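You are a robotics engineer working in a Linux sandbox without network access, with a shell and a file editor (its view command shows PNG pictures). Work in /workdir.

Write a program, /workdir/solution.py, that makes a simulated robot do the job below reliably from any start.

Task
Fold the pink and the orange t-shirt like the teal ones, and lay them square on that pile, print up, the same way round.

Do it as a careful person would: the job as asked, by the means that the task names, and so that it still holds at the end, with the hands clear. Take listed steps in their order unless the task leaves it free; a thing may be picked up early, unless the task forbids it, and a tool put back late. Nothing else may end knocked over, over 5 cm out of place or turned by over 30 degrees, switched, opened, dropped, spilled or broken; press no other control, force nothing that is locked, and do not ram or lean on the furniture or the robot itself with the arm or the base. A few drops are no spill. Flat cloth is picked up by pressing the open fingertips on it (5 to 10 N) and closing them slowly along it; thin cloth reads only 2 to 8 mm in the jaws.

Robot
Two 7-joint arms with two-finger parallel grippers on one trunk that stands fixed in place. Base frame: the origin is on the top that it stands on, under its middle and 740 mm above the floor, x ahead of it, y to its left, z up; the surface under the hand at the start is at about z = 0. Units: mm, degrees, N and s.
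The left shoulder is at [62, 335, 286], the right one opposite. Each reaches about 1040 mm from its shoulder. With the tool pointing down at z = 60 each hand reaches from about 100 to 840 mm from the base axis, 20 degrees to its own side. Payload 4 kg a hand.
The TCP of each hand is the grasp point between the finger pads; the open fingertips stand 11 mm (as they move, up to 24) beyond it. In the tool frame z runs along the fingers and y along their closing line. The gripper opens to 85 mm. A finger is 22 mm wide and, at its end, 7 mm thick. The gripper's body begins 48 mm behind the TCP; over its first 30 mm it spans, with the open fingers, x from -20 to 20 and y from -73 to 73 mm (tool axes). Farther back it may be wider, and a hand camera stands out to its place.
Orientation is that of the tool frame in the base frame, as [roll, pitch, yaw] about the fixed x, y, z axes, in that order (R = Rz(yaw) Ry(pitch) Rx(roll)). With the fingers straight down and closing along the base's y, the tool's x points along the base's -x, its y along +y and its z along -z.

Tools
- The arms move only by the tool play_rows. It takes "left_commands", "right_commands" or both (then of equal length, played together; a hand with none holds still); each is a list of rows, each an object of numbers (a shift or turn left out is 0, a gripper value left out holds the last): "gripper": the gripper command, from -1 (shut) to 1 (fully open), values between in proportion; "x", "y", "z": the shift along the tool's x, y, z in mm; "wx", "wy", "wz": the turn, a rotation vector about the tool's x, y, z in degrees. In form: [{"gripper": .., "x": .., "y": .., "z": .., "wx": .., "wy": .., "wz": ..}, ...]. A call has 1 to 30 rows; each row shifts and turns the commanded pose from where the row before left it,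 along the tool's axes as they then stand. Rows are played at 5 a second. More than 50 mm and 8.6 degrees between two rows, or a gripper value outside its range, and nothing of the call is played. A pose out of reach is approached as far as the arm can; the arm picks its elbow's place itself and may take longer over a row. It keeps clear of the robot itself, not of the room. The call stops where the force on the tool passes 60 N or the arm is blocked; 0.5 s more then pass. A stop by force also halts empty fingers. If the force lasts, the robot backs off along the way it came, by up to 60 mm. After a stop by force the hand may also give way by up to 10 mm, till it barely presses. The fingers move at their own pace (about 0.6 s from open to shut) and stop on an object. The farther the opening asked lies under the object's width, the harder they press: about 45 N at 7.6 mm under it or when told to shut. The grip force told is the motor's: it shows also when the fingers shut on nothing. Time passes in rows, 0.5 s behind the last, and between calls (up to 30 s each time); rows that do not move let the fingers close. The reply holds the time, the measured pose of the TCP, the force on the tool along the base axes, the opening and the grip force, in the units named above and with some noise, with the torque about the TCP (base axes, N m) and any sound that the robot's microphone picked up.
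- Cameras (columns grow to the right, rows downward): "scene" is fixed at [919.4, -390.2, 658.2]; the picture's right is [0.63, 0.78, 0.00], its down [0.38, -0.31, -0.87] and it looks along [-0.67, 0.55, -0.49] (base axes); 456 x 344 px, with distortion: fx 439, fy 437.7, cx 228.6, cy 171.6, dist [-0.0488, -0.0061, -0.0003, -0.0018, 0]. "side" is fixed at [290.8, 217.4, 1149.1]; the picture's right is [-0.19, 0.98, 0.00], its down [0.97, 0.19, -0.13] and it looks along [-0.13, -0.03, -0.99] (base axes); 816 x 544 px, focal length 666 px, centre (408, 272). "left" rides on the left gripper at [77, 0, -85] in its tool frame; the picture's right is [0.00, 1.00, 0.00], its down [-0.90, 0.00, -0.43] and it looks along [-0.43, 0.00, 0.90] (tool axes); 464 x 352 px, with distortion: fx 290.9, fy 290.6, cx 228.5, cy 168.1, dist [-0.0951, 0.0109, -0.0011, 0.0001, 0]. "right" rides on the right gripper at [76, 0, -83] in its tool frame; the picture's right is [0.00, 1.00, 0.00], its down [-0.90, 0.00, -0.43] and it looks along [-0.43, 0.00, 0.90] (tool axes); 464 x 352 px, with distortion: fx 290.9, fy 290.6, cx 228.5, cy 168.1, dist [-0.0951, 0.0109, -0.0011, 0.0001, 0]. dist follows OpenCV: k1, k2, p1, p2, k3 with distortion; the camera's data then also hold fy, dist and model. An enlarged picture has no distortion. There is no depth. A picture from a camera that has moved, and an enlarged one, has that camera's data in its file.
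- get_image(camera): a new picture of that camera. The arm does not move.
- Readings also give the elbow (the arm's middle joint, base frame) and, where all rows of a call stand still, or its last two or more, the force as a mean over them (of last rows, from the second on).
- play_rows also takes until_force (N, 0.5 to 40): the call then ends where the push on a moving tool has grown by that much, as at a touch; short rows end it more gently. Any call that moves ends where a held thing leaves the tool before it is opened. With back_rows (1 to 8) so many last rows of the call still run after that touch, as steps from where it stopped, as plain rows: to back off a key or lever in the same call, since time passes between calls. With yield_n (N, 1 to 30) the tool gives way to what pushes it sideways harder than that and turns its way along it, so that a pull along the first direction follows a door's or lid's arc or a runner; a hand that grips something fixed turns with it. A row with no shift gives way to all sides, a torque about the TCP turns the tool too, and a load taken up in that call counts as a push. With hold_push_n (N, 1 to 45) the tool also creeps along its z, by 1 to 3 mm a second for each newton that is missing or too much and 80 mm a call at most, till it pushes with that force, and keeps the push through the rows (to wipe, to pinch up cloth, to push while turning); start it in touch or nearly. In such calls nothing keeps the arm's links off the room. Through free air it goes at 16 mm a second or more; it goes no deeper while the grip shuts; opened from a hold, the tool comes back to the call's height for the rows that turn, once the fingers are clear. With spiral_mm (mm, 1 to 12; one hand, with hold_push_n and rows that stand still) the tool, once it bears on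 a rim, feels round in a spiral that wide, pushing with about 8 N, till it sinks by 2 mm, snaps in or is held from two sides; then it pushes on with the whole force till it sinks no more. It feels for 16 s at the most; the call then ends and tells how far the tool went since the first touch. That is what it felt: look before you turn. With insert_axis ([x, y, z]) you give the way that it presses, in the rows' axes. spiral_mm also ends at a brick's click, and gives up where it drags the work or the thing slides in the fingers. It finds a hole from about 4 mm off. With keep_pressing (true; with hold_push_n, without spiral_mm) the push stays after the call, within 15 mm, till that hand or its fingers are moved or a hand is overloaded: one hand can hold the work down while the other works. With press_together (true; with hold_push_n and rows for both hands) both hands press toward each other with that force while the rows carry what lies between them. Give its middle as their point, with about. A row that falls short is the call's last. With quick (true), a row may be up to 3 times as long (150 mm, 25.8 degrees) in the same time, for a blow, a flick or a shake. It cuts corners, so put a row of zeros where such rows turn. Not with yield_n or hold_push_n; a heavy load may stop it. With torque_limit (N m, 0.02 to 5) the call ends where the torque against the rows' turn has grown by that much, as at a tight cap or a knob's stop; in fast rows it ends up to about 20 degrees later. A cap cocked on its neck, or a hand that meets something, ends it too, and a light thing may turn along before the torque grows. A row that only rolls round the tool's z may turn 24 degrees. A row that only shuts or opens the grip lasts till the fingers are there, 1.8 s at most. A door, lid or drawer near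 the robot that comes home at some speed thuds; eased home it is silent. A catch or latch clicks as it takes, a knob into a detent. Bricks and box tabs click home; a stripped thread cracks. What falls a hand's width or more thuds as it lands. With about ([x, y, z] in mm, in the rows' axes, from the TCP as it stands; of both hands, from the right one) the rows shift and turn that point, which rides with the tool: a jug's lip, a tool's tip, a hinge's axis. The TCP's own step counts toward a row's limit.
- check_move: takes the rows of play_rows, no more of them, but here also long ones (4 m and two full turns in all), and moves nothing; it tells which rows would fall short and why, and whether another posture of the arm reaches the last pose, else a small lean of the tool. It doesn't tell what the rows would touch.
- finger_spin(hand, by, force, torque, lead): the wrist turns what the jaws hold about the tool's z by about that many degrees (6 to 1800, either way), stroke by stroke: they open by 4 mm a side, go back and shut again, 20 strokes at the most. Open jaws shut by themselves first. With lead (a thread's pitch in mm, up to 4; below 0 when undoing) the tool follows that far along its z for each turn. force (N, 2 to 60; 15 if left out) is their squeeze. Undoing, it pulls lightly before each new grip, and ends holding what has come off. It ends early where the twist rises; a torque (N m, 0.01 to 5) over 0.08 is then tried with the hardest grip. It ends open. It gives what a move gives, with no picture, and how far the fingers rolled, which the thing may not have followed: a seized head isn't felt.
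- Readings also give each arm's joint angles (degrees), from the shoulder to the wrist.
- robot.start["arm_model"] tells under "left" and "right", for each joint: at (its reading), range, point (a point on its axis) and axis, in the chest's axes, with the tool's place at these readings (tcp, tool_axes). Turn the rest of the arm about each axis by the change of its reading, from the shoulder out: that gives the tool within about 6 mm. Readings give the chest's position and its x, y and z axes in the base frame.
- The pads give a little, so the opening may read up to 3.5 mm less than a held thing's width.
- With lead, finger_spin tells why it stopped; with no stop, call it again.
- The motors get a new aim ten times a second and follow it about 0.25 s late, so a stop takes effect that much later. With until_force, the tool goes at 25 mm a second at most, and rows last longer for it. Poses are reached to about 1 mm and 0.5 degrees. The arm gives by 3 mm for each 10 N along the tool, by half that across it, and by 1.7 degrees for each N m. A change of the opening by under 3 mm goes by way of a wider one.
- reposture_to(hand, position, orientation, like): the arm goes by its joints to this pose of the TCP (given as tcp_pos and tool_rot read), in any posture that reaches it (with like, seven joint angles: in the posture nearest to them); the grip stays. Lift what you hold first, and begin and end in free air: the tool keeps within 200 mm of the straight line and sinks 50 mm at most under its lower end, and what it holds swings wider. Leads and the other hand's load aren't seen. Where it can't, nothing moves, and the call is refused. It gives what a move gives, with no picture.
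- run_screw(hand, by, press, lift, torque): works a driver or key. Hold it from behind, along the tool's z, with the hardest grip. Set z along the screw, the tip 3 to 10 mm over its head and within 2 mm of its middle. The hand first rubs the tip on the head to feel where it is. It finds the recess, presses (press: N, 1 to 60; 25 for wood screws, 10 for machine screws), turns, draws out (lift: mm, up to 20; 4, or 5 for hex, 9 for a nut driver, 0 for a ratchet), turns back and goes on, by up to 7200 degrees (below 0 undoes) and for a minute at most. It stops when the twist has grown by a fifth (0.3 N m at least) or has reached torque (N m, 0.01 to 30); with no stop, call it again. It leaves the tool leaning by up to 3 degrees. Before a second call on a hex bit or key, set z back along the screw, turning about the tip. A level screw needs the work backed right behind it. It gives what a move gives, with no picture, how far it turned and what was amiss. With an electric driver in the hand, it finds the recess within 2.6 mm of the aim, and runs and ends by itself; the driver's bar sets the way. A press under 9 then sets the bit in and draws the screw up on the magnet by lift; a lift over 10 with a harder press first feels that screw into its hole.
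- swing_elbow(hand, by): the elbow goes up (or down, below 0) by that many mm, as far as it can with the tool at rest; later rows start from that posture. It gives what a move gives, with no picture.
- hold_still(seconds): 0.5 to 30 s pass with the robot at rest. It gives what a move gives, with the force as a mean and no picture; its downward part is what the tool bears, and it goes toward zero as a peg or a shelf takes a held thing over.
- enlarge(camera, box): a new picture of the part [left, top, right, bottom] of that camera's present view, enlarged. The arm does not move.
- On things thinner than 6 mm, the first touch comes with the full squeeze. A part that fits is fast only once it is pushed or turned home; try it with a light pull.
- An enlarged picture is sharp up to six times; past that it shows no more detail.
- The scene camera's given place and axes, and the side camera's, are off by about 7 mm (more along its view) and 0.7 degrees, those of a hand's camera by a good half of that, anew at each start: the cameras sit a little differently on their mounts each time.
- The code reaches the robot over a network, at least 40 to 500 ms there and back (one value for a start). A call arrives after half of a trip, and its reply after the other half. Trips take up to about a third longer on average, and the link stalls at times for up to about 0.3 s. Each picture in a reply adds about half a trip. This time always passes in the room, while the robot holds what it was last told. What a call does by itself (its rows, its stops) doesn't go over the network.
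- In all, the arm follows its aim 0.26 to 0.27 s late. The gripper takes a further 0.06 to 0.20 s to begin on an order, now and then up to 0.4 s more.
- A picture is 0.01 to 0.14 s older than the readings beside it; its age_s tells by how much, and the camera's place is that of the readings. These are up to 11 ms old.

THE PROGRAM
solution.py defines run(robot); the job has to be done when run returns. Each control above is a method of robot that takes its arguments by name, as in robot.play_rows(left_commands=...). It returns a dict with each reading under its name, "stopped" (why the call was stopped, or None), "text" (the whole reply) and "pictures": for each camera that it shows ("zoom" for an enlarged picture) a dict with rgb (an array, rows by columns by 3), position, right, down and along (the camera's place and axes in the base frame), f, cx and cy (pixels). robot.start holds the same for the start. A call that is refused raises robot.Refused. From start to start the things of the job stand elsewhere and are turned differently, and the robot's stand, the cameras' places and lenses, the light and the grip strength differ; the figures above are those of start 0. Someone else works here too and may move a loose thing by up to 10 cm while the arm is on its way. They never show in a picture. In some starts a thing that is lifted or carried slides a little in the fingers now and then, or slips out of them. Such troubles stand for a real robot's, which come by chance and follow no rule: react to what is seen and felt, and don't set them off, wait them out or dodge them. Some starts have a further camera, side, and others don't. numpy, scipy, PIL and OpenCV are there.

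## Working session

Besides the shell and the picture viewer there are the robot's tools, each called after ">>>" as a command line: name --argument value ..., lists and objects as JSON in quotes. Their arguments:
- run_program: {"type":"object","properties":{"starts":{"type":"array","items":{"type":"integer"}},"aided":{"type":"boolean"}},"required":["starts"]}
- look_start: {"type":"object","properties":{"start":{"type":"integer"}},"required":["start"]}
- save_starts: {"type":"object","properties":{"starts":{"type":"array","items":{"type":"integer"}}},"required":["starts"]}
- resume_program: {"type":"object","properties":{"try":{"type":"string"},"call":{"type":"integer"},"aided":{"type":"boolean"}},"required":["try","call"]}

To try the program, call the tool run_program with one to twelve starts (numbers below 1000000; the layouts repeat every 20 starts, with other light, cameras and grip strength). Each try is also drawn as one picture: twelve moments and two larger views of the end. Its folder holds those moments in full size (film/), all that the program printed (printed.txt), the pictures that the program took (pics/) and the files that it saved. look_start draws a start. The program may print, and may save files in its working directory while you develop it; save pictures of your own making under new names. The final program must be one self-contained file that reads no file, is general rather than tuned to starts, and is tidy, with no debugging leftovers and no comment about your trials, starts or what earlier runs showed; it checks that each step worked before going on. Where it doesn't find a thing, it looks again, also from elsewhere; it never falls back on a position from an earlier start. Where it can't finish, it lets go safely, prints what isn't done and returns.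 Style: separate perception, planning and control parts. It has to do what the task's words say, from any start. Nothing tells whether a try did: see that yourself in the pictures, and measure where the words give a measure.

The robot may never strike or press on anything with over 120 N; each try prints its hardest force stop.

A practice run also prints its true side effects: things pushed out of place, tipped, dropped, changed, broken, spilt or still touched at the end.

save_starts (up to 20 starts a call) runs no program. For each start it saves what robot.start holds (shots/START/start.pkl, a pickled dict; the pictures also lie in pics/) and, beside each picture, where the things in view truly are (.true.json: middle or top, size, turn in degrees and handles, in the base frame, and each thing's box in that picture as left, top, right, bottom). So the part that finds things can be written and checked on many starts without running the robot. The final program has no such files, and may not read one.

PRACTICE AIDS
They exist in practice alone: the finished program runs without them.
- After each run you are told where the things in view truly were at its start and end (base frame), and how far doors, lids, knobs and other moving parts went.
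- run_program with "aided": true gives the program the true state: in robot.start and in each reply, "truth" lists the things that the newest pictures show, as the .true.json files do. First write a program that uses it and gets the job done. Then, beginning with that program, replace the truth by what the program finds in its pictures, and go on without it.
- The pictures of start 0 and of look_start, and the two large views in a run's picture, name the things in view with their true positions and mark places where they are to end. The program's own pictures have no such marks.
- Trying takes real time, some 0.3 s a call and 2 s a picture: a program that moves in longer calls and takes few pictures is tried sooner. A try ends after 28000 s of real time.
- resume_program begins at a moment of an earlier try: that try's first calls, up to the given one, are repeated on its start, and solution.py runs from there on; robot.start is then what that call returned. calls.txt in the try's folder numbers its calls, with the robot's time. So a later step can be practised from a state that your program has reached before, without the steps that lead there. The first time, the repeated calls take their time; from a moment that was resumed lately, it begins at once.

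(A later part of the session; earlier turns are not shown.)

View /workdir/v/m.png

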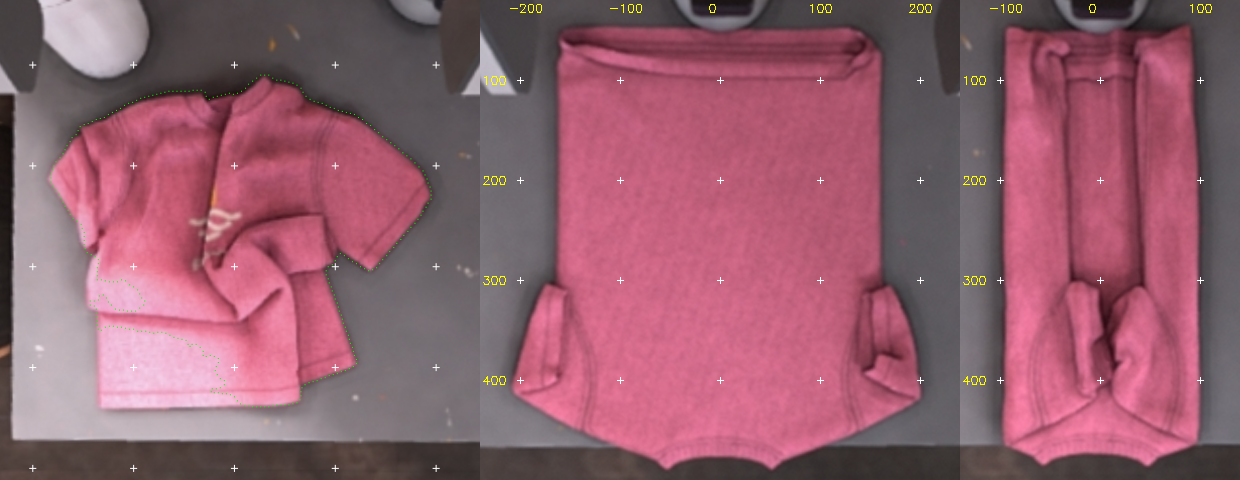

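```bash
cd /workdir && ls && cat main.py
```

```text
__pycache__
devtail.py
e.py
kin.py
lib0.py
lib1.py
main.py
mont.py
pics
runs
sheet.py
shots
solution.py
start0
tools.py
v
var.py
import cv2
import numpy as np
from scipy.spatial.transform import Rotation

HANDS = ("left", "right")
SIDE = {"left": 1, "right": -1}
SHOULDER = {"left": np.array([60.0, 330.0, 286.0]), "right": np.array([60.0, -330.0, 286.0])}
UP = np.array([0.0, 0.0, 1.0])
TIP = 24.0
P = dict(side="pair", hem_bite=22, hem_w=36, side_bite=26, side_w=42, scoop=10, anchored=True, lay_x=80,
         pick_bite=35, pick_w=55, loop=4, roll=25, push=7)


def note(*words):
    pass


# ------------------------------------------------------------------ geometry
def unit(deg):
    return np.array([np.cos(np.radians(deg)), np.sin(np.radians(deg))])


def heading(v):
    return float(np.degrees(np.arctan2(v[1], v[0])))


def wrap(deg):
    return (deg + 180.0) % 360.0 - 180.0


def at(xy, z):
    return np.array([xy[0], xy[1], z], float)


def tool(yaw, lean=0.0, toward=0.0):
    """Fingers down, camera on the side `yaw`, then leant so that the fingers point to `toward`."""
    x = at(unit(yaw), 0)
    upright = np.stack([x, np.cross(-UP, x), -UP], 1)
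    return leant(upright, lean, toward)


def leant(rot, lean, toward):
    axis = np.cross(-UP, at(unit(toward), 0))
    return Rotation.from_rotvec(axis * np.radians(lean)).as_matrix() @ rot


def blend(a, b, t):
    return a @ Rotation.from_rotvec(t * Rotation.from_matrix(a.T @ b).as_rotvec()).as_matrix()


def finger_reach(width):
    """How far the fingertips stand beyond the TCP at this opening."""
    return TIP - 57.0 + np.sqrt(57.0 ** 2 - (width / 2 - 5.5) ** 2)


class Pose:
    def __init__(self, pos, rot, width=None):
        self.pos, self.rot, self.width = np.asarray(pos, float), rot, width

    @staticmethod
    def by_tip(tip, rot, width=None):
        return Pose(np.asarray(tip, float) - TIP * rot[:, 2], rot, width)

    @property
    def tip(self):
        return self.pos + TIP * self.rot[:, 2]

    def moved(self, shift, width=None):
        return Pose(self.pos + shift, self.rot, width)


class Frame:
    """Plane axes on the table: u along `angle`, v to its left."""

    def __init__(self, origin, angle):
        self.origin, self.angle = np.asarray(origin, float), angle
        self.u, self.v = unit(angle), unit(angle + 90)

    def point(self, u, v):
        return self.origin + u * self.u + v * self.v

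    def local(self, points):
        return (np.asarray(points) - self.origin) @ np.stack([self.u, self.v], 1)


# ---------------------------------------------------------------- perception
def project(pic, points):
    d = points - np.asarray(pic["position"])
    depth = d @ np.asarray(pic["along"])
    x, y = d @ np.asarray(pic["right"]) / depth, d @ np.asarray(pic["down"]) / depth
    r2 = x * x + y * y
    k1, k2, p1, p2, k3 = pic.get("dist", np.zeros(5))
    k = 1 + r2 * (k1 + r2 * (k2 + r2 * k3))
    col = pic["cx"] + pic["f"] * (x * k + 2 * p1 * x * y + p2 * (r2 + 2 * x * x))
    row = pic["cy"] + pic.get("fy", pic["f"]) * (y * k + p1 * (r2 + 2 * y * y) + 2 * p2 * x * y)
    hidden = (depth <= 0) | (r2 > 2.0)
    return np.where(hidden, -1e4, col).astype(np.float32), np.where(hidden, -1e4, row).astype(np.float32)


class TopView:
    """A picture redrawn on a level plane, one pixel to the millimetre."""
    CORNER = np.array([-220.0, -480.0])
    SHAPE = (740, 1380)
    HUES = {"pink": (300, 358), "orange": (5, 36), "teal": (150, 205)}

    def __init__(self, pic, z):
        grid = np.dstack([*np.indices(self.SHAPE), np.full(self.SHAPE, z)]) + at(self.CORNER, 0)
        col, row = project(pic, grid)
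        self.rgb = cv2.remap(pic["rgb"], col, row, cv2.INTER_LINEAR)
        smooth = cv2.GaussianBlur(self.rgb.astype(np.float32), (0, 0), 1.2)
        self.hue, self.sat, self.val = cv2.split(cv2.cvtColor(smooth, cv2.COLOR_RGB2HSV))

    def cloth(self, colour):
        low, high = self.HUES[colour]
        mask = (self.hue > low) & (self.hue < high) & (self.sat > (0.45 if colour == "orange" else 0.27)) & (self.val > 45)
        mask = cv2.morphologyEx(mask.astype(np.uint8), cv2.MORPH_OPEN, np.ones((5, 5), np.uint8))
        contours = cv2.findContours(mask, cv2.RETR_EXTERNAL, cv2.CHAIN_APPROX_NONE)[0]
        if not contours:
            return None
        return max(contours, key=cv2.contourArea)[:, 0, ::-1] + self.CORNER


def right_angles(outline, arm=35):
    """Outward corners of about 90 degrees: (point, heading of the outward bisector, misfit)."""
    n = len(outline)
    spin = np.sign(cv2.contourArea(outline.astype(np.float32), True))
    a = np.roll(outline, arm, 0) - outline
    b = np.roll(outline, -arm, 0) - outline
    angle = np.degrees(np.arctan2(spin * (b[:, 0] * a[:, 1] - b[:, 1] * a[:, 0]), (a * b).sum(1))) % 360
    found = []
    for i in np.argsort(angle):
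        if angle[i] > 120:
            break
        if all(min((i - j) % n, (j - i) % n) > arm for j, *_ in found):
            out = -(a[i] / np.linalg.norm(a[i]) + b[i] / np.linalg.norm(b[i]))
            found.append((i, outline[i], heading(out), abs(angle[i] - 92)))
    return [f[1:] for f in found]


def find_hem(outline):
    """The two hem corners, as {side: (point, heading out of the hem)}; side 1 is to the left of that heading."""
    corners, best = right_angles(outline), None
    for p, out_p, misfit_p in corners:
        for q, out_q, misfit_q in corners:
            span = np.linalg.norm(p - q)
            if not 200 < span < 360:
                continue
            frame = Frame((p + q) / 2, heading(p - q) - 90)
            depth = frame.local(outline)[:, 0]
            skew = abs(wrap(out_p - 45 - frame.angle)) + abs(wrap(out_q + 45 - frame.angle))
            cost = skew + 0.5 * (misfit_p + misfit_q) + depth.max() + 0.3 * abs(span - 320)
            if depth.max() < 60 and depth.min() < -200 and skew < 70 and (best is None or cost < best[0]):
                best = cost, {1: (p, out_p - 45), -1: (q, out_q + 45)}


class Shape:
    """An outline in axes along its two straight sides: u from the end near the robot, v from the middle line."""

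    def __init__(self, outline, first=50, last=190):
        self.frame = Frame([0, 0], 0)
        self.outline = outline
        for _ in range(3):
            self.points = self.frame.local(outline)
            near = np.percentile(self.points[:, 0], 8)
            us = np.arange(near + first, near + last, 5.0)
            middles = [(self.side(u, 1) + self.side(u, -1)) / 2 for u in us]
            slope, offset = np.polyfit(us, middles, 1)
            self.frame = Frame(self.frame.point(near, offset + slope * near), self.frame.angle + np.degrees(np.arctan(slope)))
        self.points = self.frame.local(outline)
        self.length = self.points[:, 0].max()

    def side(self, u, sign, band=4):
        return sign * (sign * self.points[abs(self.points[:, 0] - u) <= band, 1]).max()

    def end(self, v, sign, band=4):
        return sign * (sign * self.points[abs(self.points[:, 1] - v) <= band, 0]).max()


class Box:
    """The rectangle of a folded shirt; u runs from the collar to the fold."""

    def __init__(self, outline, about):
        (_, _, angle) = cv2.minAreaRect(outline.astype(np.float32))
        angle = about + (angle - about + 45) % 90 - 45
        frame = Frame([0, 0], angle)
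        local = frame.local(outline)
        low, high = local.min(0), local.max(0)
        self.length, self.width = high - low
        self.frame = Frame(frame.point(*(low + high) / 2), angle)
        self.points = self.frame.local(outline)


# ------------------------------------------------------------------ planning
class Pinch:
    """A pinch over a cloth's edge: one fingertip `bite` inside it, the other outside."""

    def __init__(self, edge, outward, rot, bite, width, thick=2.0):
        self.rot, self.width, self.thick = rot, width, thick
        self.out = unit(outward)
        self.spot = np.asarray(edge) - bite * self.out
        self.across = rot[:, 1] * np.sign(rot[:2, 1] @ self.out)

    def pose(self, width, height):
        """The inner fingertip on its spot, the lowest point of both `height` above the table."""
        reach = finger_reach(width) * self.rot[:, 2]
        inner = reach - self.across * width / 2
        tips = [reach + s * self.across * (width / 2 + t) + e * 11 * self.rot[:, 0]
                for s in (-1, 1) for t in (0, 7) for e in (-1, 1)]
        low_inner = min(p[2] for p in tips[:4])
        low_outer = min(p[2] for p in tips[4:])
        z = max(self.thick - low_inner, -low_outer) + height
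        return Pose(at(self.spot - inner[:2], z), self.rot, width)


def arc(start, end, rise, steps):
    """Poses that carry the fingertips over a half ellipse."""
    poses = []
    for a in np.linspace(0, np.pi, steps + 1)[1:]:
        t = (1 - np.cos(a)) / 2
        tip = start.tip + t * (end.tip - start.tip) + UP * rise * np.sin(a)
        poses.append(Pose.by_tip(tip, blend(start.rot, end.rot, a / np.pi)))
    return poses


def view_pose(xy, z=560.0, yaw=0.0):
    """The hand camera above `xy`, looking nearly straight down."""
    rot = tool(yaw, 20, yaw)
    return Pose(at(xy, z) - rot @ np.array([77.0, 0.0, -85.0]), rot, 85)


def elbow_up(hand, pose):
    """Joint angles near those of the plain elbow-up posture for this pose."""
    way = heading(pose.pos - 310 * pose.rot[:, 2] - SHOULDER[hand])
    s = -SIDE[hand]
    return [s * way, 20, 0, 90, 0, 70, s * wrap(heading(pose.rot[:, 0]) - way)]


# ------------------------------------------------------------------- control
class Arms:
    def __init__(self, robot):
        self.robot, self.state = robot, dict(robot.start)

    def call(self, name, **args):
        reply = getattr(self.robot, name)(**args)
        self.state.update(reply)
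        if reply.get("stopped"):
            note("stopped", reply["stopped"])
        return reply

    def pose(self, hand):
        rot = Rotation.from_euler("xyz", self.state[hand + "_tool_rot"], degrees=True).as_matrix()
        return Pose(self.state[hand + "_tcp_pos"], rot)

    def width(self, hand):
        return self.state[hand + "_grip_width"]

    def rows(self, hand, poses):
        rows, last = [], self.pose(hand)
        for pose in poses:
            shift = last.rot.T @ (pose.pos - last.pos)
            turn = Rotation.from_matrix(last.rot.T @ pose.rot).as_rotvec(degrees=True)
            row = dict(zip(("x", "y", "z", "wx", "wy", "wz"), map(float, (*shift, *turn))))
            if pose.width is not None:
                row["gripper"] = float(np.clip(pose.width / 42.5 - 1, -1, 1))
            rows.append(row)
            last = pose
        return rows

    def move(self, paths, step=45.0, **options):
        """Take the hands through their lists of poses together, `step` mm a row at most."""
        last = {h: self.pose(h) for h in paths}
        fine = {h: [] for h in paths}
        for poses in zip(*paths.values()):
            goal = dict(zip(paths, poses))
            count = 1
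            for h in paths:
                turn = np.degrees(Rotation.from_matrix(last[h].rot.T @ goal[h].rot).magnitude())
                count = max(count, np.linalg.norm(goal[h].pos - last[h].pos) / step, turn / 8.0)
            count = int(np.ceil(count))
            for h in paths:
                fine[h] += [Pose(last[h].pos + t * (goal[h].pos - last[h].pos), blend(last[h].rot, goal[h].rot, t), goal[h].width)
                            for t in np.arange(1, count + 1) / count]
            last = goal
        total = len(next(iter(fine.values())))
        for i in range(0, total, 30):
            reply = self.call("play_rows", **{h + "_commands": self.rows(h, fine[h][i:i + 30]) for h in paths}, **options)
            if reply["stopped"]:
                break
        for h in paths:
            miss = np.linalg.norm(self.pose(h).pos - last[h].pos)
            if miss > 8:
                note("MISS", h, round(miss), last[h].pos.round(), self.state[h + "_joint angles"])

    def reposture(self, hand, pose):
        angles = Rotation.from_matrix(pose.rot).as_euler("xyz", degrees=True)
        self.call("reposture_to", hand=hand, position=pose.pos.tolist(), orientation=angles.tolist(), like=elbow_up(hand, pose))

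    def look(self, hand, pose, z):
        self.move({hand: [pose]})
        return TopView(self.robot.get_image(camera=hand)["pictures"][hand], z)

    def pinch(self, grips, hover=70.0):
        self.move({h: [g.pose(g.width, hover), g.pose(g.width, 25)] for h, g in grips.items()})
        self.move({h: [g.pose(g.width, 8), g.pose(g.width, 3)] for h, g in grips.items()}, step=10)
        self.call("play_rows", **{h + "_commands": [{"z": 0.0}] * 2 for h in grips}, hold_push_n=P["push"])
        note("pressed")
        paths = {}
        for h, g in grips.items():
            slack = self.pose(h).pos - g.pose(g.width, 0).pos
            note("slack", h, slack.round(1))
            if not P["anchored"]:
                paths[h] = [Pose(at(self.pose(h).pos, g.pose(w, slack[2] - 1).pos[2]) + [0.1 * (i % 2), 0, 0], g.rot, w) for i, w in enumerate(np.linspace(g.width, 0, 9)[1:])]
                continue
            paths[h] = [g.pose(w, -1).moved(slack, w) for w in np.linspace(g.width, 0, 9)[1:]]
        self.move(paths)
        note("pinched")

    def release(self, hands, width=26.0, back=45.0):
        paths = {}
        for h in hands:
            pose = self.pose(h)
            out = pose.moved(-back * pose.rot[:, 2], width)
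            paths[h] = [pose.moved(0.2 * UP, width), pose.moved(0.4 * UP, width), pose.moved(0.6 * UP, width), out, out.moved(50 * UP)]
        self.move(paths, step=20)
        note("released")


# ------------------------------------------------------------------- the job
def rest(hand):
    return Pose([370, 330 * SIDE[hand], 330], tool(0), 85)


def survey(arms, colour, xy=(270, 0), z=5, hand="right"):
    other = "left" if hand == "right" else "right"
    arms.move({hand: [Pose([330, 150 * SIDE[hand], 330], tool(0), 85)], other: [rest(other)]})
    view = arms.look(hand, view_pose(xy), z)
    note("view", view, colour)
    return view.cloth(colour)


def lay_face_down(arms, hem):
    grips = {}
    for h in HANDS:
        corner, out = hem[SIDE[h]]
        far = np.linalg.norm(corner - SHOULDER[h][:2])
        lean = np.clip((far - 660) / 6, 0, 38)
        yaw = np.clip(out + 90, 70, 100) if lean == 0 else 78
        grips[h] = Pinch(corner - 14 * SIDE[h] * unit(out + 90), yaw - 90, tool(yaw, lean, yaw), P["hem_bite"], P["hem_w"])
    arms.move({h: [g.pose(g.width, 180)] for h, g in grips.items()})
    arms.pinch(grips)
    start = {h: arms.pose(h) for h in HANDS}
    middle = np.mean([p.tip for p in start.values()], 0)
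    paths = {}
    for h in HANDS:
        s = SIDE[h]
        paths[h] = [start[h].moved(90 * UP),
                    Pose.by_tip([380, 0.72 * middle[1] + s * 140, 300], blend(start[h].rot, tool(90), 0.4)),
                    Pose.by_tip([400, 0.4 * middle[1] + s * 148, 430], blend(start[h].rot, tool(90), 0.7)),
                    Pose.by_tip([420, s * 148, 430], tool(90))]
    arms.move(paths, step=38)
    note("hang", "scene")
    arms.move({h: [Pose.by_tip([530, s * 148, 356], tool(90)), Pose.by_tip([500, s * 148, 176], tool(90)),
                   Pose.by_tip([250, s * 148, 40], tool(90 - 8 * s, 10, 180)),
                   Pose.by_tip([P["lay_x"], s * 148, 12], tool(90 - 15 * s, 25, s * 150))] for h, s in SIDE.items()}, step=38)
    note("laid")
    arms.release(HANDS)
    arms.move({h: [Pose([260, 200 * SIDE[h], 220], tool(60))] for h in HANDS})


def side_grip(shape, u, sign, lean=0.0, thick=2.0):
    f = shape.frame
    edge = shape.side(u, sign)
    return Pinch(f.point(u, edge), f.angle + 90 * sign, tool(f.angle, lean, f.angle + 180), P["side_bite"], P["side_w"], thick)


def side_arc(arms, hand, shape, grip, sign, half, height, roll):
    f = shape.frame
    u, v = f.local(grip.spot)
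    flap = sign * v - half - P["loop"]
    end = Pose.by_tip(at(f.point(u, v - 2 * sign * flap), height), leant(grip.rot, roll, f.angle + 90 * sign))
    return arc(arms.pose(hand), end, 0.75 * flap + 5, 9)


def fold_sides(arms, shape, half):
    low_u, high_u = 55, shape.length - 110
    if P["side"] == "pair":
        for k, (own, other) in enumerate((("left", "right"), ("right", "left"))):
            s = SIDE[own]
            grips = {own: side_grip(shape, high_u, s, thick=5), other: side_grip(shape, low_u, s, lean=10)}
            arms.move({own: [Pose([400, s * 220, 200], tool(0))], other: [Pose([200, -s * 60, 200], tool(0))]})
            arms.pinch(grips)
            arms.move({own: side_arc(arms, own, shape, grips[own], s, half, 14 + 10 * k, P["roll"]),
                       other: side_arc(arms, other, shape, grips[other], s, half, 12, P["roll"])})
            note("folded", "scene")
            arms.release(HANDS)
            arms.move({own: [Pose([400, s * 200, 200], tool(0))], other: [Pose([220, -s * 80, 200], tool(0))]})
            if k == 0:
                arms.move({h: [Pose([320, SIDE[h] * 170, 200], tool(0))] for h in HANDS})
    else:
        for u, lean, thick in ((high_u, 0, 5), (low_u, 25, 2)):
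            grips = {h: side_grip(shape, u, SIDE[h], lean, thick) for h in HANDS}
            arms.move({h: [Pose([320, SIDE[h] * 190, 200], tool(0))] for h in HANDS})
            arms.pinch(grips)
            for k, h in enumerate(HANDS):
                arms.move({h: side_arc(arms, h, shape, grips[h], SIDE[h], half, 14 + 10 * k * (lean == 0), 10)})
                note("folded", "scene")
                arms.release([h])
                arms.move({h: [Pose([320, SIDE[h] * 220, 200], tool(0))]})


def fold_in_half(arms, strip):
    f = strip.frame
    grips = {}
    for h, s in SIDE.items():
        v = strip.side(strip.length - 70, s) - s * 20
        rot = tool(f.angle + 90 * s, 6, f.angle + 180)
        grips[h] = Pinch(f.point(strip.end(v, 1), v), f.angle, leant(rot, 6, f.angle - 90 * s), 28, 42, 5)
    arms.move({h: [Pose([400, SIDE[h] * 170, 200], tool(60 * SIDE[h]))] for h in HANDS})
    arms.pinch(grips)
    pull = 90
    paths = {}
    for h, s in SIDE.items():
        u, v = f.local(grips[h].spot)
        start = Pose.by_tip(at(f.point(u + pull, v), 35), grips[h].rot)
        end_u = pull + (strip.length - u) - 8
        end = Pose.by_tip(at(f.point(end_u, v), 22), tool(f.angle + 78 * s, 5, f.angle))
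        paths[h] = [start] + arc(start, end, 0.8 * (u + pull - end_u) / 2, 16)
    arms.move(paths, step=30)
    note("halved", "scene")
    arms.release(HANDS)
    arms.move({h: [Pose([300, SIDE[h] * 180, 220], tool(40 * SIDE[h]))] for h in HANDS})


def put_on_pile(arms, pack, pile, height):
    f, g = pack.frame, pile.frame
    edge = pack.points[abs(pack.points[:, 1]) < 12, 0].max()
    grip = Pinch(f.point(edge, 0), f.angle, tool(f.angle + 90, P["scoop"], f.angle + 180), P["pick_bite"], P["pick_w"], 10)
    arms.move({"right": [rest("right")], "left": [Pose([380, 150, 250], tool(60))]})
    arms.pinch({"left": grip}, hover=90)
    hang = pack.length - P["pick_bite"]
    top = height + hang + 50
    start = arms.pose("left").tip
    rot = tool(g.angle + 90, 20, g.angle + 180)
    back = -pile.length / 2
    arms.move({"left": [Pose.by_tip(start + [-20, 0, 60], grip.rot), Pose.by_tip(start + [-70, 0, 170], grip.rot), Pose.by_tip(at(start + [-70, 0, 0], top), grip.rot)]}, step=28)
    note("lifted", "scene")
    arms.move({"left": [Pose.by_tip([330, 330, top], rot), Pose.by_tip(at(g.point(200, 30), top), rot),
                        Pose.by_tip(at(g.point(back + 60, 30), top), rot), Pose.by_tip(at(g.point(back - 25, 0), top), rot)]}, step=35)
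    note("over", "scene")
    end_u = -back - P["pick_bite"] + 5
    arms.move({"left": [Pose.by_tip(at(g.point(back - 25, 0), height + hang - 10), rot),
                        Pose.by_tip(at(g.point(back + 40, 0), height + hang - 35), rot),
                        Pose.by_tip(at(g.point(end_u, 0), height + 18), tool(g.angle + 90, 45, g.angle + 180))]}, step=20)
    note("placed", "scene")
    arms.release(["left"], 32)


def run(robot):
    arms = Arms(robot)
    for h in HANDS:
        arms.reposture(h, rest(h))
    view = arms.look("left", view_pose((110, 560), 480), 42)
    note("view", view, "teal")
    pile = Box(view.cloth("teal"), 0)
    note("pile", pile.frame.origin, pile.frame.angle, pile.length, pile.width)
    height = 42
    for colour in P.get("colours", ("pink", "orange")):
        if colour == "pink":
            outline = survey(arms, colour, (270, -180))
        else:
            outline = survey(arms, colour, (300, 580), hand="left")
        hem = find_hem(outline)
        note("hem", hem)
        lay_face_down(arms, hem)
        shape = Shape(survey(arms, colour))
        note("flat", shape.frame.origin, shape.frame.angle, shape.length, shape.side(120, 1), shape.side(120, -1))
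        fold_sides(arms, shape, pile.width / 2)
        strip = Shape(survey(arms, colour, z=10), 40, 330)
        note("strip", strip.frame.origin, strip.frame.angle, strip.length, [(round(strip.side(u, 1)), round(strip.side(u, -1))) for u in (40, 140, 240, 340)])
        fold_in_half(arms, strip)
        pack = Box(survey(arms, colour, z=18), 0)
        note("pack", pack.frame.origin, pack.frame.angle, pack.length, pack.width)
        put_on_pile(arms, pack, pile, height)
        height += 25
        arms.move({"left": [Pose([250, 560, 330], tool(30), 85)]})
        view = arms.look("left", view_pose((80, 560), 480), height)
        note("view", view, colour)
        box = Box(view.cloth(colour), 0)
        note("result", box.frame.origin, box.frame.angle, box.length, box.width)
```

```bash
cd /workdir && cat devtail.py var.py sheet.py mont.py tools.py kin.py; ls runs
```

```text
# ======== development wrapper
import time as _time, pickle as _pickle, sys as _sys
_sys.path.insert(0,'/workdir')
from tools import drawgrid as _grid
_D=dict(n=0,arms=None,t0=_time.time())
_init=Arms.__init__
def _i(self,robot):
    _init(self,robot); _D['arms']=self
Arms.__init__=_i
np.set_printoptions(precision=1,suppress=True)
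def note(*w):
    a=_D['arms']; s=a.state
    if w[0]=='view':
        v=w[1]; im=v.rgb[:,:,::-1].copy(); c=v.cloth(w[2]); _D['n']+=1
        _grid(im,-220,520,-480,900,1.0)
        if c is not None:
            for p in (c-v.CORNER).astype(int)[::4]: im[p[0],p[1]]=(0,255,0)
            m=((c.min(0)+c.max(0))/2-v.CORNER).astype(int); r=int(max(c.max(0)-c.min(0))/2+50)
            im=cv2.copyMakeBorder(im,400,400,400,400,0)[m[0]+400-r:m[0]+400+r,m[1]+400-r:m[1]+400+r]
        cv2.imwrite(f"v{_D['n']:02d}_{w[2]}.png",im); return
    if len(w)>1 and isinstance(w[1],str) and w[1]=='scene' and P.get('pics',True):
        _D['n']+=1; cv2.imwrite(f"s{_D['n']:02d}_{w[0]}.png",a.robot.get_image(camera='scene')['pictures']['scene']['rgb'][:,:,::-1])
    if len(w)==1 or (isinstance(w[1],str) and w[1]=='scene'):
        print(f"{s['time_s']:.0f}s/{_time.time()-_D['t0']:.0f} {w[0]}",*[f"|{h[0]} z{s[h+'_tcp_pos'][2]:.0f} F{np.round(s[h+'_force']).astype(int).tolist()} w{s[h+'_grip_width']}" for h in HANDS])
    else: print('  ',*[round(float(x),1) if isinstance(x,(float,np.floating)) else x for x in w])
_run=run
def run(robot):
    import os, re
    k=int(re.search(r'start(\d+)',os.getcwd()).group(1))
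    P.update(VAR.get(k,{})); print('VAR',k,VAR.get(k))
    import io, contextlib
    with open('log.txt','w',buffering=1) as f, contextlib.redirect_stdout(f):
        print('VAR',k,VAR.get(k)); (ENTRY if 'ENTRY' in globals() else _run)(robot)
VAR={
1:dict(colours=['pink']),
2:dict(colours=['pink'],side='sym',scoop=25),
3:dict(colours=['pink'],anchored=False),
4:dict(colours=['orange']),
6:dict(colours=['orange'],side='sym',anchored=False),
7:dict(colours=['pink'],hem_bite=14,hem_w=26,side_bite=18,side_w=32,scoop=18),
8:dict(colours=['pink'],side='sym',hem_bite=14,hem_w=26,side_bite=18,side_w=32,anchored=False,scoop=18),
11:dict(colours=['orange'],push=5,pick_bite=28,pick_w=45),
}
import sys,glob,cv2,re
from mont import mont
run=sys.argv[1]; starts=sys.argv[2].split(','); pat=sys.argv[3]; cell=int(sys.argv[4]) if len(sys.argv)>4 else 300
rows=[]
for s in starts:
    fs=sorted([f for f in glob.glob(f'/workdir/runs/{run}_start{s}/[vs][0-9]*.png') if re.search(pat,f.split('/')[-1])],key=lambda f:f.split('/')[-1][1:])
    rows.append([(s+':'+f.split('/')[-1][:-4],cv2.imread(f)) for f in fs])
import numpy as np
cols=int(sys.argv[5]) if len(sys.argv)>5 else max(map(len,rows))
ims=[]
for r in rows: ims+=r+([('',np.zeros((9,9,3),np.uint8))]*(-len(r)%cols) if len(sys.argv)<=6 else [])
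mont(ims,cols,'/workdir/v/m.png',1,(cell,cell if 'v' in pat else int(cell*0.76)))
import sys,cv2,numpy as np
def mont(ims,cols,out,scale=1.0,cell=(464,352)):
    w,h=int(cell[0]*scale),int(cell[1]*scale)
    rows=(len(ims)+cols-1)//cols
    M=np.zeros((rows*h,cols*w,3),np.uint8)
    for k,(name,i) in enumerate(ims):
        s=min(w/i.shape[1],h/i.shape[0]); i=cv2.resize(i,(int(i.shape[1]*s),int(i.shape[0]*s)),interpolation=cv2.INTER_AREA if s<1 else cv2.INTER_CUBIC)
        cv2.putText(i,name,(3,14),0,0.5,(0,255,255),1)
        M[k//cols*h:k//cols*h+i.shape[0],k%cols*w:k%cols*w+i.shape[1]]=i
    cv2.imwrite(out,M)
if __name__=='__main__':
    mont([(f.split('/')[-1][:-4],cv2.imread(f)) for f in sys.argv[3:]],int(sys.argv[1]),'/workdir/v/m.png',float(sys.argv[2]))
import numpy as np, cv2, pickle, json
def project(p, P):
    P=np.asarray(P,float)
    d=P-np.asarray(p['position'])
    z=d@np.asarray(p['along']); x=d@np.asarray(p['right'])/z; y=d@np.asarray(p['down'])/z
    r2=x*x+y*y
    if 'dist' in p:
        k1,k2,p1,p2,k3=p['dist']
        k=1+k1*r2+k2*r2*r2+k3*r2**3
        x,y=x*k+2*p1*x*y+p2*(r2+2*x*x), y*k+p1*(r2+2*y*y)+2*p2*x*y
    u=p['f']*x+p['cx']; v=p.get('fy',p['f'])*y+p['cy']
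    bad=(z<=0)|(r2>2.0)
    return np.stack([np.where(bad,-1e4,u),np.where(bad,-1e4,v)],-1)
def ortho(p, x0=-200,x1=520,y0=-480,y1=950,res=1.0,z=0,grid=True):
    # rows = x (down), cols = y (right)
    X,Y=np.meshgrid(np.arange(x0,x1,res),np.arange(y0,y1,res),indexing='ij')
    uv=project(p,np.stack([X,Y,np.full_like(X,z)],-1)).astype(np.float32)
    im=cv2.remap(np.ascontiguousarray(p['rgb'][:,:,::-1]),uv[...,0],uv[...,1],cv2.INTER_CUBIC)
    if grid: drawgrid(im,x0,x1,y0,y1,res)
    return im
def drawgrid(im,x0,x1,y0,y1,res,step=100):
    for x in range(int(np.ceil(x0/step))*step,int(x1),step):
        for y in range(int(np.ceil(y0/step))*step,int(y1),step):
            cv2.drawMarker(im,(int((y-y0)/res),int((x-x0)/res)),(255,255,255),cv2.MARKER_CROSS,7,1)
        cv2.putText(im,str(x),(2,int((x-x0)/res)+4),0,0.4,(0,255,255),1)
    for y in range(int(np.ceil(y0/step))*step,int(y1),step):
        cv2.putText(im,str(y),(int((y-y0)/res)-12,12),0,0.4,(0,255,255),1)
def loadpic(path):
    p=json.load(open(path.replace('.png','.json'))); p['rgb']=cv2.imread(path)[:,:,::-1].copy(); return p
def start(i): return pickle.load(open(f'/workdir/shots/{i}/start.pkl','rb'))
import numpy as np
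from scipy.spatial.transform import Rotation as Rot
from scipy.optimize import least_squares
from tools import start
from lib0 import down
S=start(0); CH=np.array(S['chest position'])
def fk(h,q):
    m=S['arm_model'][h]; R=np.eye(3); t=np.zeros(3); pts=[]
    for i in range(7):
        p=np.array(m['point'][i]); a=np.array(m['axis'][i]); a=a/np.linalg.norm(a)
        pts.append(R@p+t+CH)
        Q=Rot.from_rotvec(a*np.radians(q[i]-m['at'][i])).as_matrix()
        t=R@(p-Q@p)+t; R=R@Q
    return R@np.array(m['tcp'])+t+CH, R@np.array(m['tool_axes']).T, pts
def ik(h,p,R,q3=0):
    sg=-1 if h=='left' else 1
    w=np.array(p)-310*R[:,2]; b=np.array([60,330*-sg,286]); d=w-b
    head=np.degrees(np.arctan2(d[1],d[0])); yaw=np.degrees(np.arctan2(R[1,0],R[0,0]))
    q0=np.array([sg*head,25,0,110,0,45,sg*((yaw-head+180)%360-180)])
    def f(q):
        P,Q,pts=fk(h,q); e=pts[3]-b; n=np.cross(d,[0,0,1]); n/=np.linalg.norm(n)
        return np.r_[P-p,200*Rot.from_matrix(Q.T@R).as_rotvec(),0.02*(e@n)]
    rg=np.array(S['arm_model'][h]['range'])
    r=least_squares(f,np.clip(q0,rg[:,0]+1,rg[:,1]-1),bounds=(rg[:,0],rg[:,1]))
    return r.x,np.linalg.norm(r.fun[:6])
def caps(h,q):
    P,R,p=fk(h,q)
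    return [(p[0]*[1,1,0],p[1],47),(p[1],p[3],47),(p[3],p[4],45),(p[4],p[5],48),(p[5],P-100*R[:,2],43),
            (P-75*R[:,2]-50*R[:,1],P-75*R[:,2]+50*R[:,1],22),(P-75*R[:,2],P,18),(P-85*R[:,2]+77*R[:,0],P-160*R[:,2]+55*R[:,0],28)]
def segd(a,b,c,d):
    t=np.linspace(0,1,25)[:,None]; A=a+(b-a)*t; C=c+(d-c)*t
    return np.linalg.norm(A[:,None]-C[None],axis=2).min()
POLE=[(np.array([-5,-15,0.]),np.array([-5,-15,800.]),20),(np.array([-60,0,55.]),np.array([30,0,55.]),33)]
def clear(A,B): return min(segd(a,b,c,d)-r-s for a,b,r in A for c,d,s in B)
def chk(tag,**t):
    C={}; o=tag
    for h,(p,R) in t.items():
        q,e=ik(h,np.array(p,float),R); C[h]=caps(h,q)
        o+=f" | {h[0]} err{e:.0f} q{np.round(q).astype(int).tolist()} pole{clear(C[h],POLE):.0f} own{clear(C[h][:1],C[h][4:]):.0f}"
    if len(C)==2: o+=f" | gap {clear(C['left'],C['right']):.0f}"
    print(o)
002_start12
003_start0
004_start0
005_start1
005_start2
005_start3
006_start1
006_start11
006_start2
006_start3
006_start4
006_start6
006_start7
006_start8
```

View /workdir/start0/pics/000_scene.png

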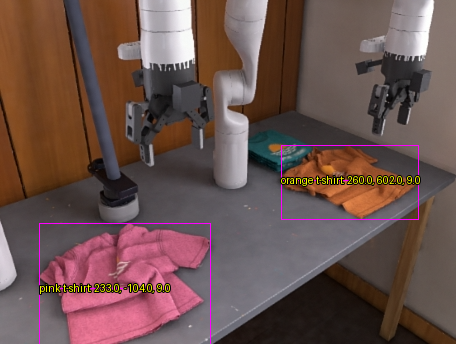

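View /workdir/start0/pics/000_side.png

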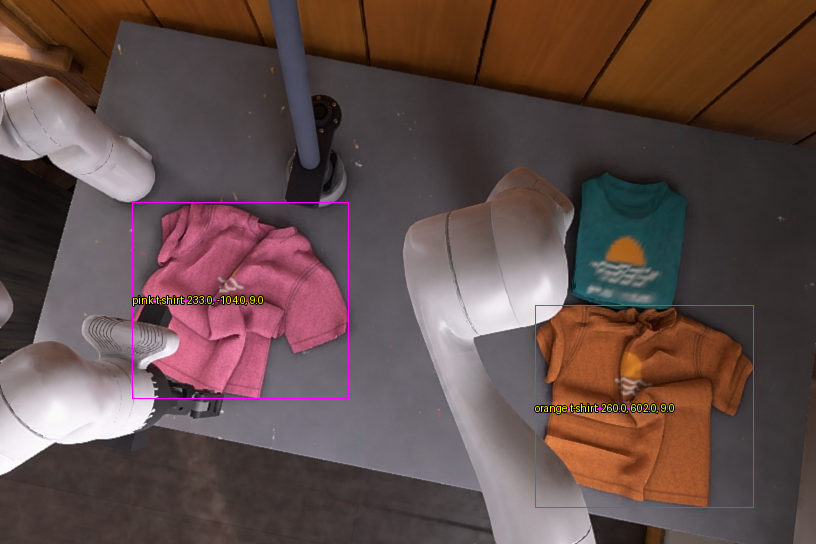

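```bash
cd /workdir && ls runs/006_start1; cat runs/006_start1/log.txt; cat runs/006_start1/calls.txt | cut -c1-160 | tail -45; cat shots/0/pics/*side.true.json | head -60
```

```text
calls.txt
film
film.png
log.txt
pics
printed.txt
s03_hang.png
s05_folded.png
s06_folded.png
s08_halved.png
s10_lifted.png
s11_over.png
s12_placed.png
solution.py
v01_teal.png
v02_pink.png
v04_pink.png
v07_pink.png
v09_pink.png
v13_pink.png
VAR 1 {'colours': ['pink']}
   stopped stopped in row 9 (left hand): the arm was blocked (upper arm on something outside); the commanded pose is now the measured one
   MISS left 53 [ 67. 560. 374.] [-12.5, -34.6, 44.0, 111.8, 10.3, 85.0, 52.5]
   pile [ 12.8 550.3] 2.0 221.3 181.6
   hem {1: (array([406., -85.]), 11.275437740833489), -1: (array([ 413., -343.]), -8.887047006700122)}
34s/51 pressed |l z25 F[-1, 0, 6] w36.3 |r z25 F[0, 0, 7] w36.7
   slack left [ 1.7 -1.  -0. ]
   slack right [ 0.5 -0.6  0.2]
36s/82 pinched |l z26 F[2, 1, 7] w2.5 |r z26 F[2, -2, 9] w2.5
41s/170 hang |l z451 F[0, 0, -1] w2.5 |r z448 F[1, 0, 0] w2.5
47s/285 laid |l z34 F[2, 0, 1] w2.5 |r z34 F[0, -1, 0] w2.5
50s/321 released |l z125 F[0, -1, 0] w26.4 |r z125 F[0, 0, 0] w25.6
   flat [46.  -1.4] -0.0 444.0 162.4 -162.6
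64s/368 pressed |l z27 F[0, 0, 4] w42.0 |r z25 F[2, -1, 4] w42.3
   slack left [ 0.  -0.2 -0.2]
   slack right [-0.7  1.3 -0.3]
67s/414 pinched |l z28 F[0, 3, 9] w2.0 |r z27 F[0, 2, 8] w2.5
70s/485 folded |l z33 F[0, 0, 1] w2.0 |r z30 F[1, 0, 0] w2.5
73s/520 released |l z124 F[0, 0, 1] w25.9 |r z120 F[0, 1, 0] w26.0
84s/560 pressed |l z25 F[1, 0, 3] w42.2 |r z26 F[-1, 0, 5] w42.7
   slack right [ 0.3  0.7 -0.8]
   slack left [-2.   0.5 -0.1]
87s/592 pinched |l z27 F[1, -2, 5] w3.1 |r z28 F[-1, -2, 8] w5.7
89s/647 folded |l z32 F[0, 0, 0] w3.1 |r z43 F[1, 0, -1] w3.2
92s/678 released |l z121 F[0, 0, 0] w25.5 |r z134 F[0, 0, 0] w26.4
   strip [48.6 -1.4] 0.5 438.9 [(96, -97), (100, -99), (99, -99), (99, -100)]
105s/718 pressed |l z24 F[0, 0, 5] w41.8 |r z24 F[0, -1, 4] w42.8
   slack left [ 0.3 -1.6 -1.2]
   slack right [-0.1 -0.1 -1.8]
107s/757 pinched |l z28 F[2, 0, 6] w6.5 |r z28 F[1, 0, 5] w5.5
114s/912 halved |l z46 F[0, 1, 2] w3.3 |r z47 F[-1, 0, 1] w2.5
118s/968 released |l z141 F[0, 1, 0] w26.7 |r z142 F[0, 0, 0] w26.4
   pack [237.   -0.2] 0.9 218.9 208.3
131s/1006 pressed |l z25 F[1, 1, 5] w55.5 |r z329 F[0, 0, 0] w85.0
   slack left [-0.1  0.6 -0.5]
134s/1041 pinched |l z30 F[0, 0, 0] w4.3 |r z329 F[0, 0, 0] w85.0
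137s/1087 lifted |l z300 F[0, 0, -1] w4.3 |r z329 F[0, 0, 1] w85.0
143s/1164 over |l z298 F[0, 0, 0] w4.3 |r z329 F[0, 0, 0] w85.0
148s/1225 placed |l z76 F[1, 1, 2] w4.3 |r z329 F[0, 0, 0] w85.0
151s/1247 released |l z158 F[0, 0, 0] w32.3 |r z329 F[1, 0, 0] w85.0
   stopped stopped in row 5 (left hand): the arm was blocked (upper arm on something outside); the commanded pose is now the measured one
   MISS left 38 [ 37. 560. 374.] [-13.2, -34.6, 50.3, 108.7, 12.8, 86.0, 54.3]
   result [ -6.4 543.2] -9.0 217.2 234.8
26 70.1 s play_rows
27 70.2 s get_image
28 73.1 s play_rows
29 75.8 s play_rows
30 77.8 s play_rows
31 79.4 s play_rows
32 81.4 s play_rows
33 83.4 s play_rows
34 84.4 s play_rows
35 86.6 s play_rows
36 89.0 s play_rows
37 89.1 s get_image
38 92.0 s play_rows
39 93.8 s play_rows
40 96.2 s play_rows
41 97.8 s play_rows
42 97.9 s get_image
43 100.5 s play_rows
44 102.4 s play_rows
45 103.6 s play_rows
46 104.6 s play_rows
47 106.8 s play_rows
48 113.5 s play_rows
49 114.5 s play_rows
50 114.6 s get_image
51 117.5 s play_rows
52 119.7 s play_rows
53 121.8 s play_rows
54 124.2 s play_rows
55 124.3 s get_image
56 127.1 s play_rows
57 129.2 s play_rows
58 130.4 s play_rows
59 131.4 s play_rows
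60 133.6 s play_rows
61 136.6 s play_rows
62 136.7 s get_image
63 143.4 s play_rows
64 143.5 s get_image
65 148.0 s play_rows
66 148.1 s get_image
67 151.0 s play_rows
68 153.7 s play_rows
69 156.2 s play_rows
70 156.3 s get_image
{"time_s": 0.0, "things": [{"name": "pink t-shirt", "centre": [233.0, -104.0, 9.0], "corners": [[111.0, -241.0, 1.0], [354.0, -276.0, 2.0], [392.0, -18.0, 2.0], [168.0, 64.0, 5.0]], "top_z": 43.0, "box": [132, 202, 348, 398]}, {"name": "orange t-shirt", "centre": [260.0, 602.0, 9.0], "corners": [[169.0, 783.0, 5.0], [151.0, 443.0, 14.0], [421.0, 463.0, 2.0], [421.0, 748.0, 2.0]], "top_z": 41.0, "box": [535, 305, 753, 507]}]}
```

```bash
cd /workdir && python3 sheet.py 006 1,4 '^v' 300 && python3 -c "
import cv2; print(cv2.imread('/workdir/v/m.png').shape)"
```

```text
(600, 1800, 3)
```

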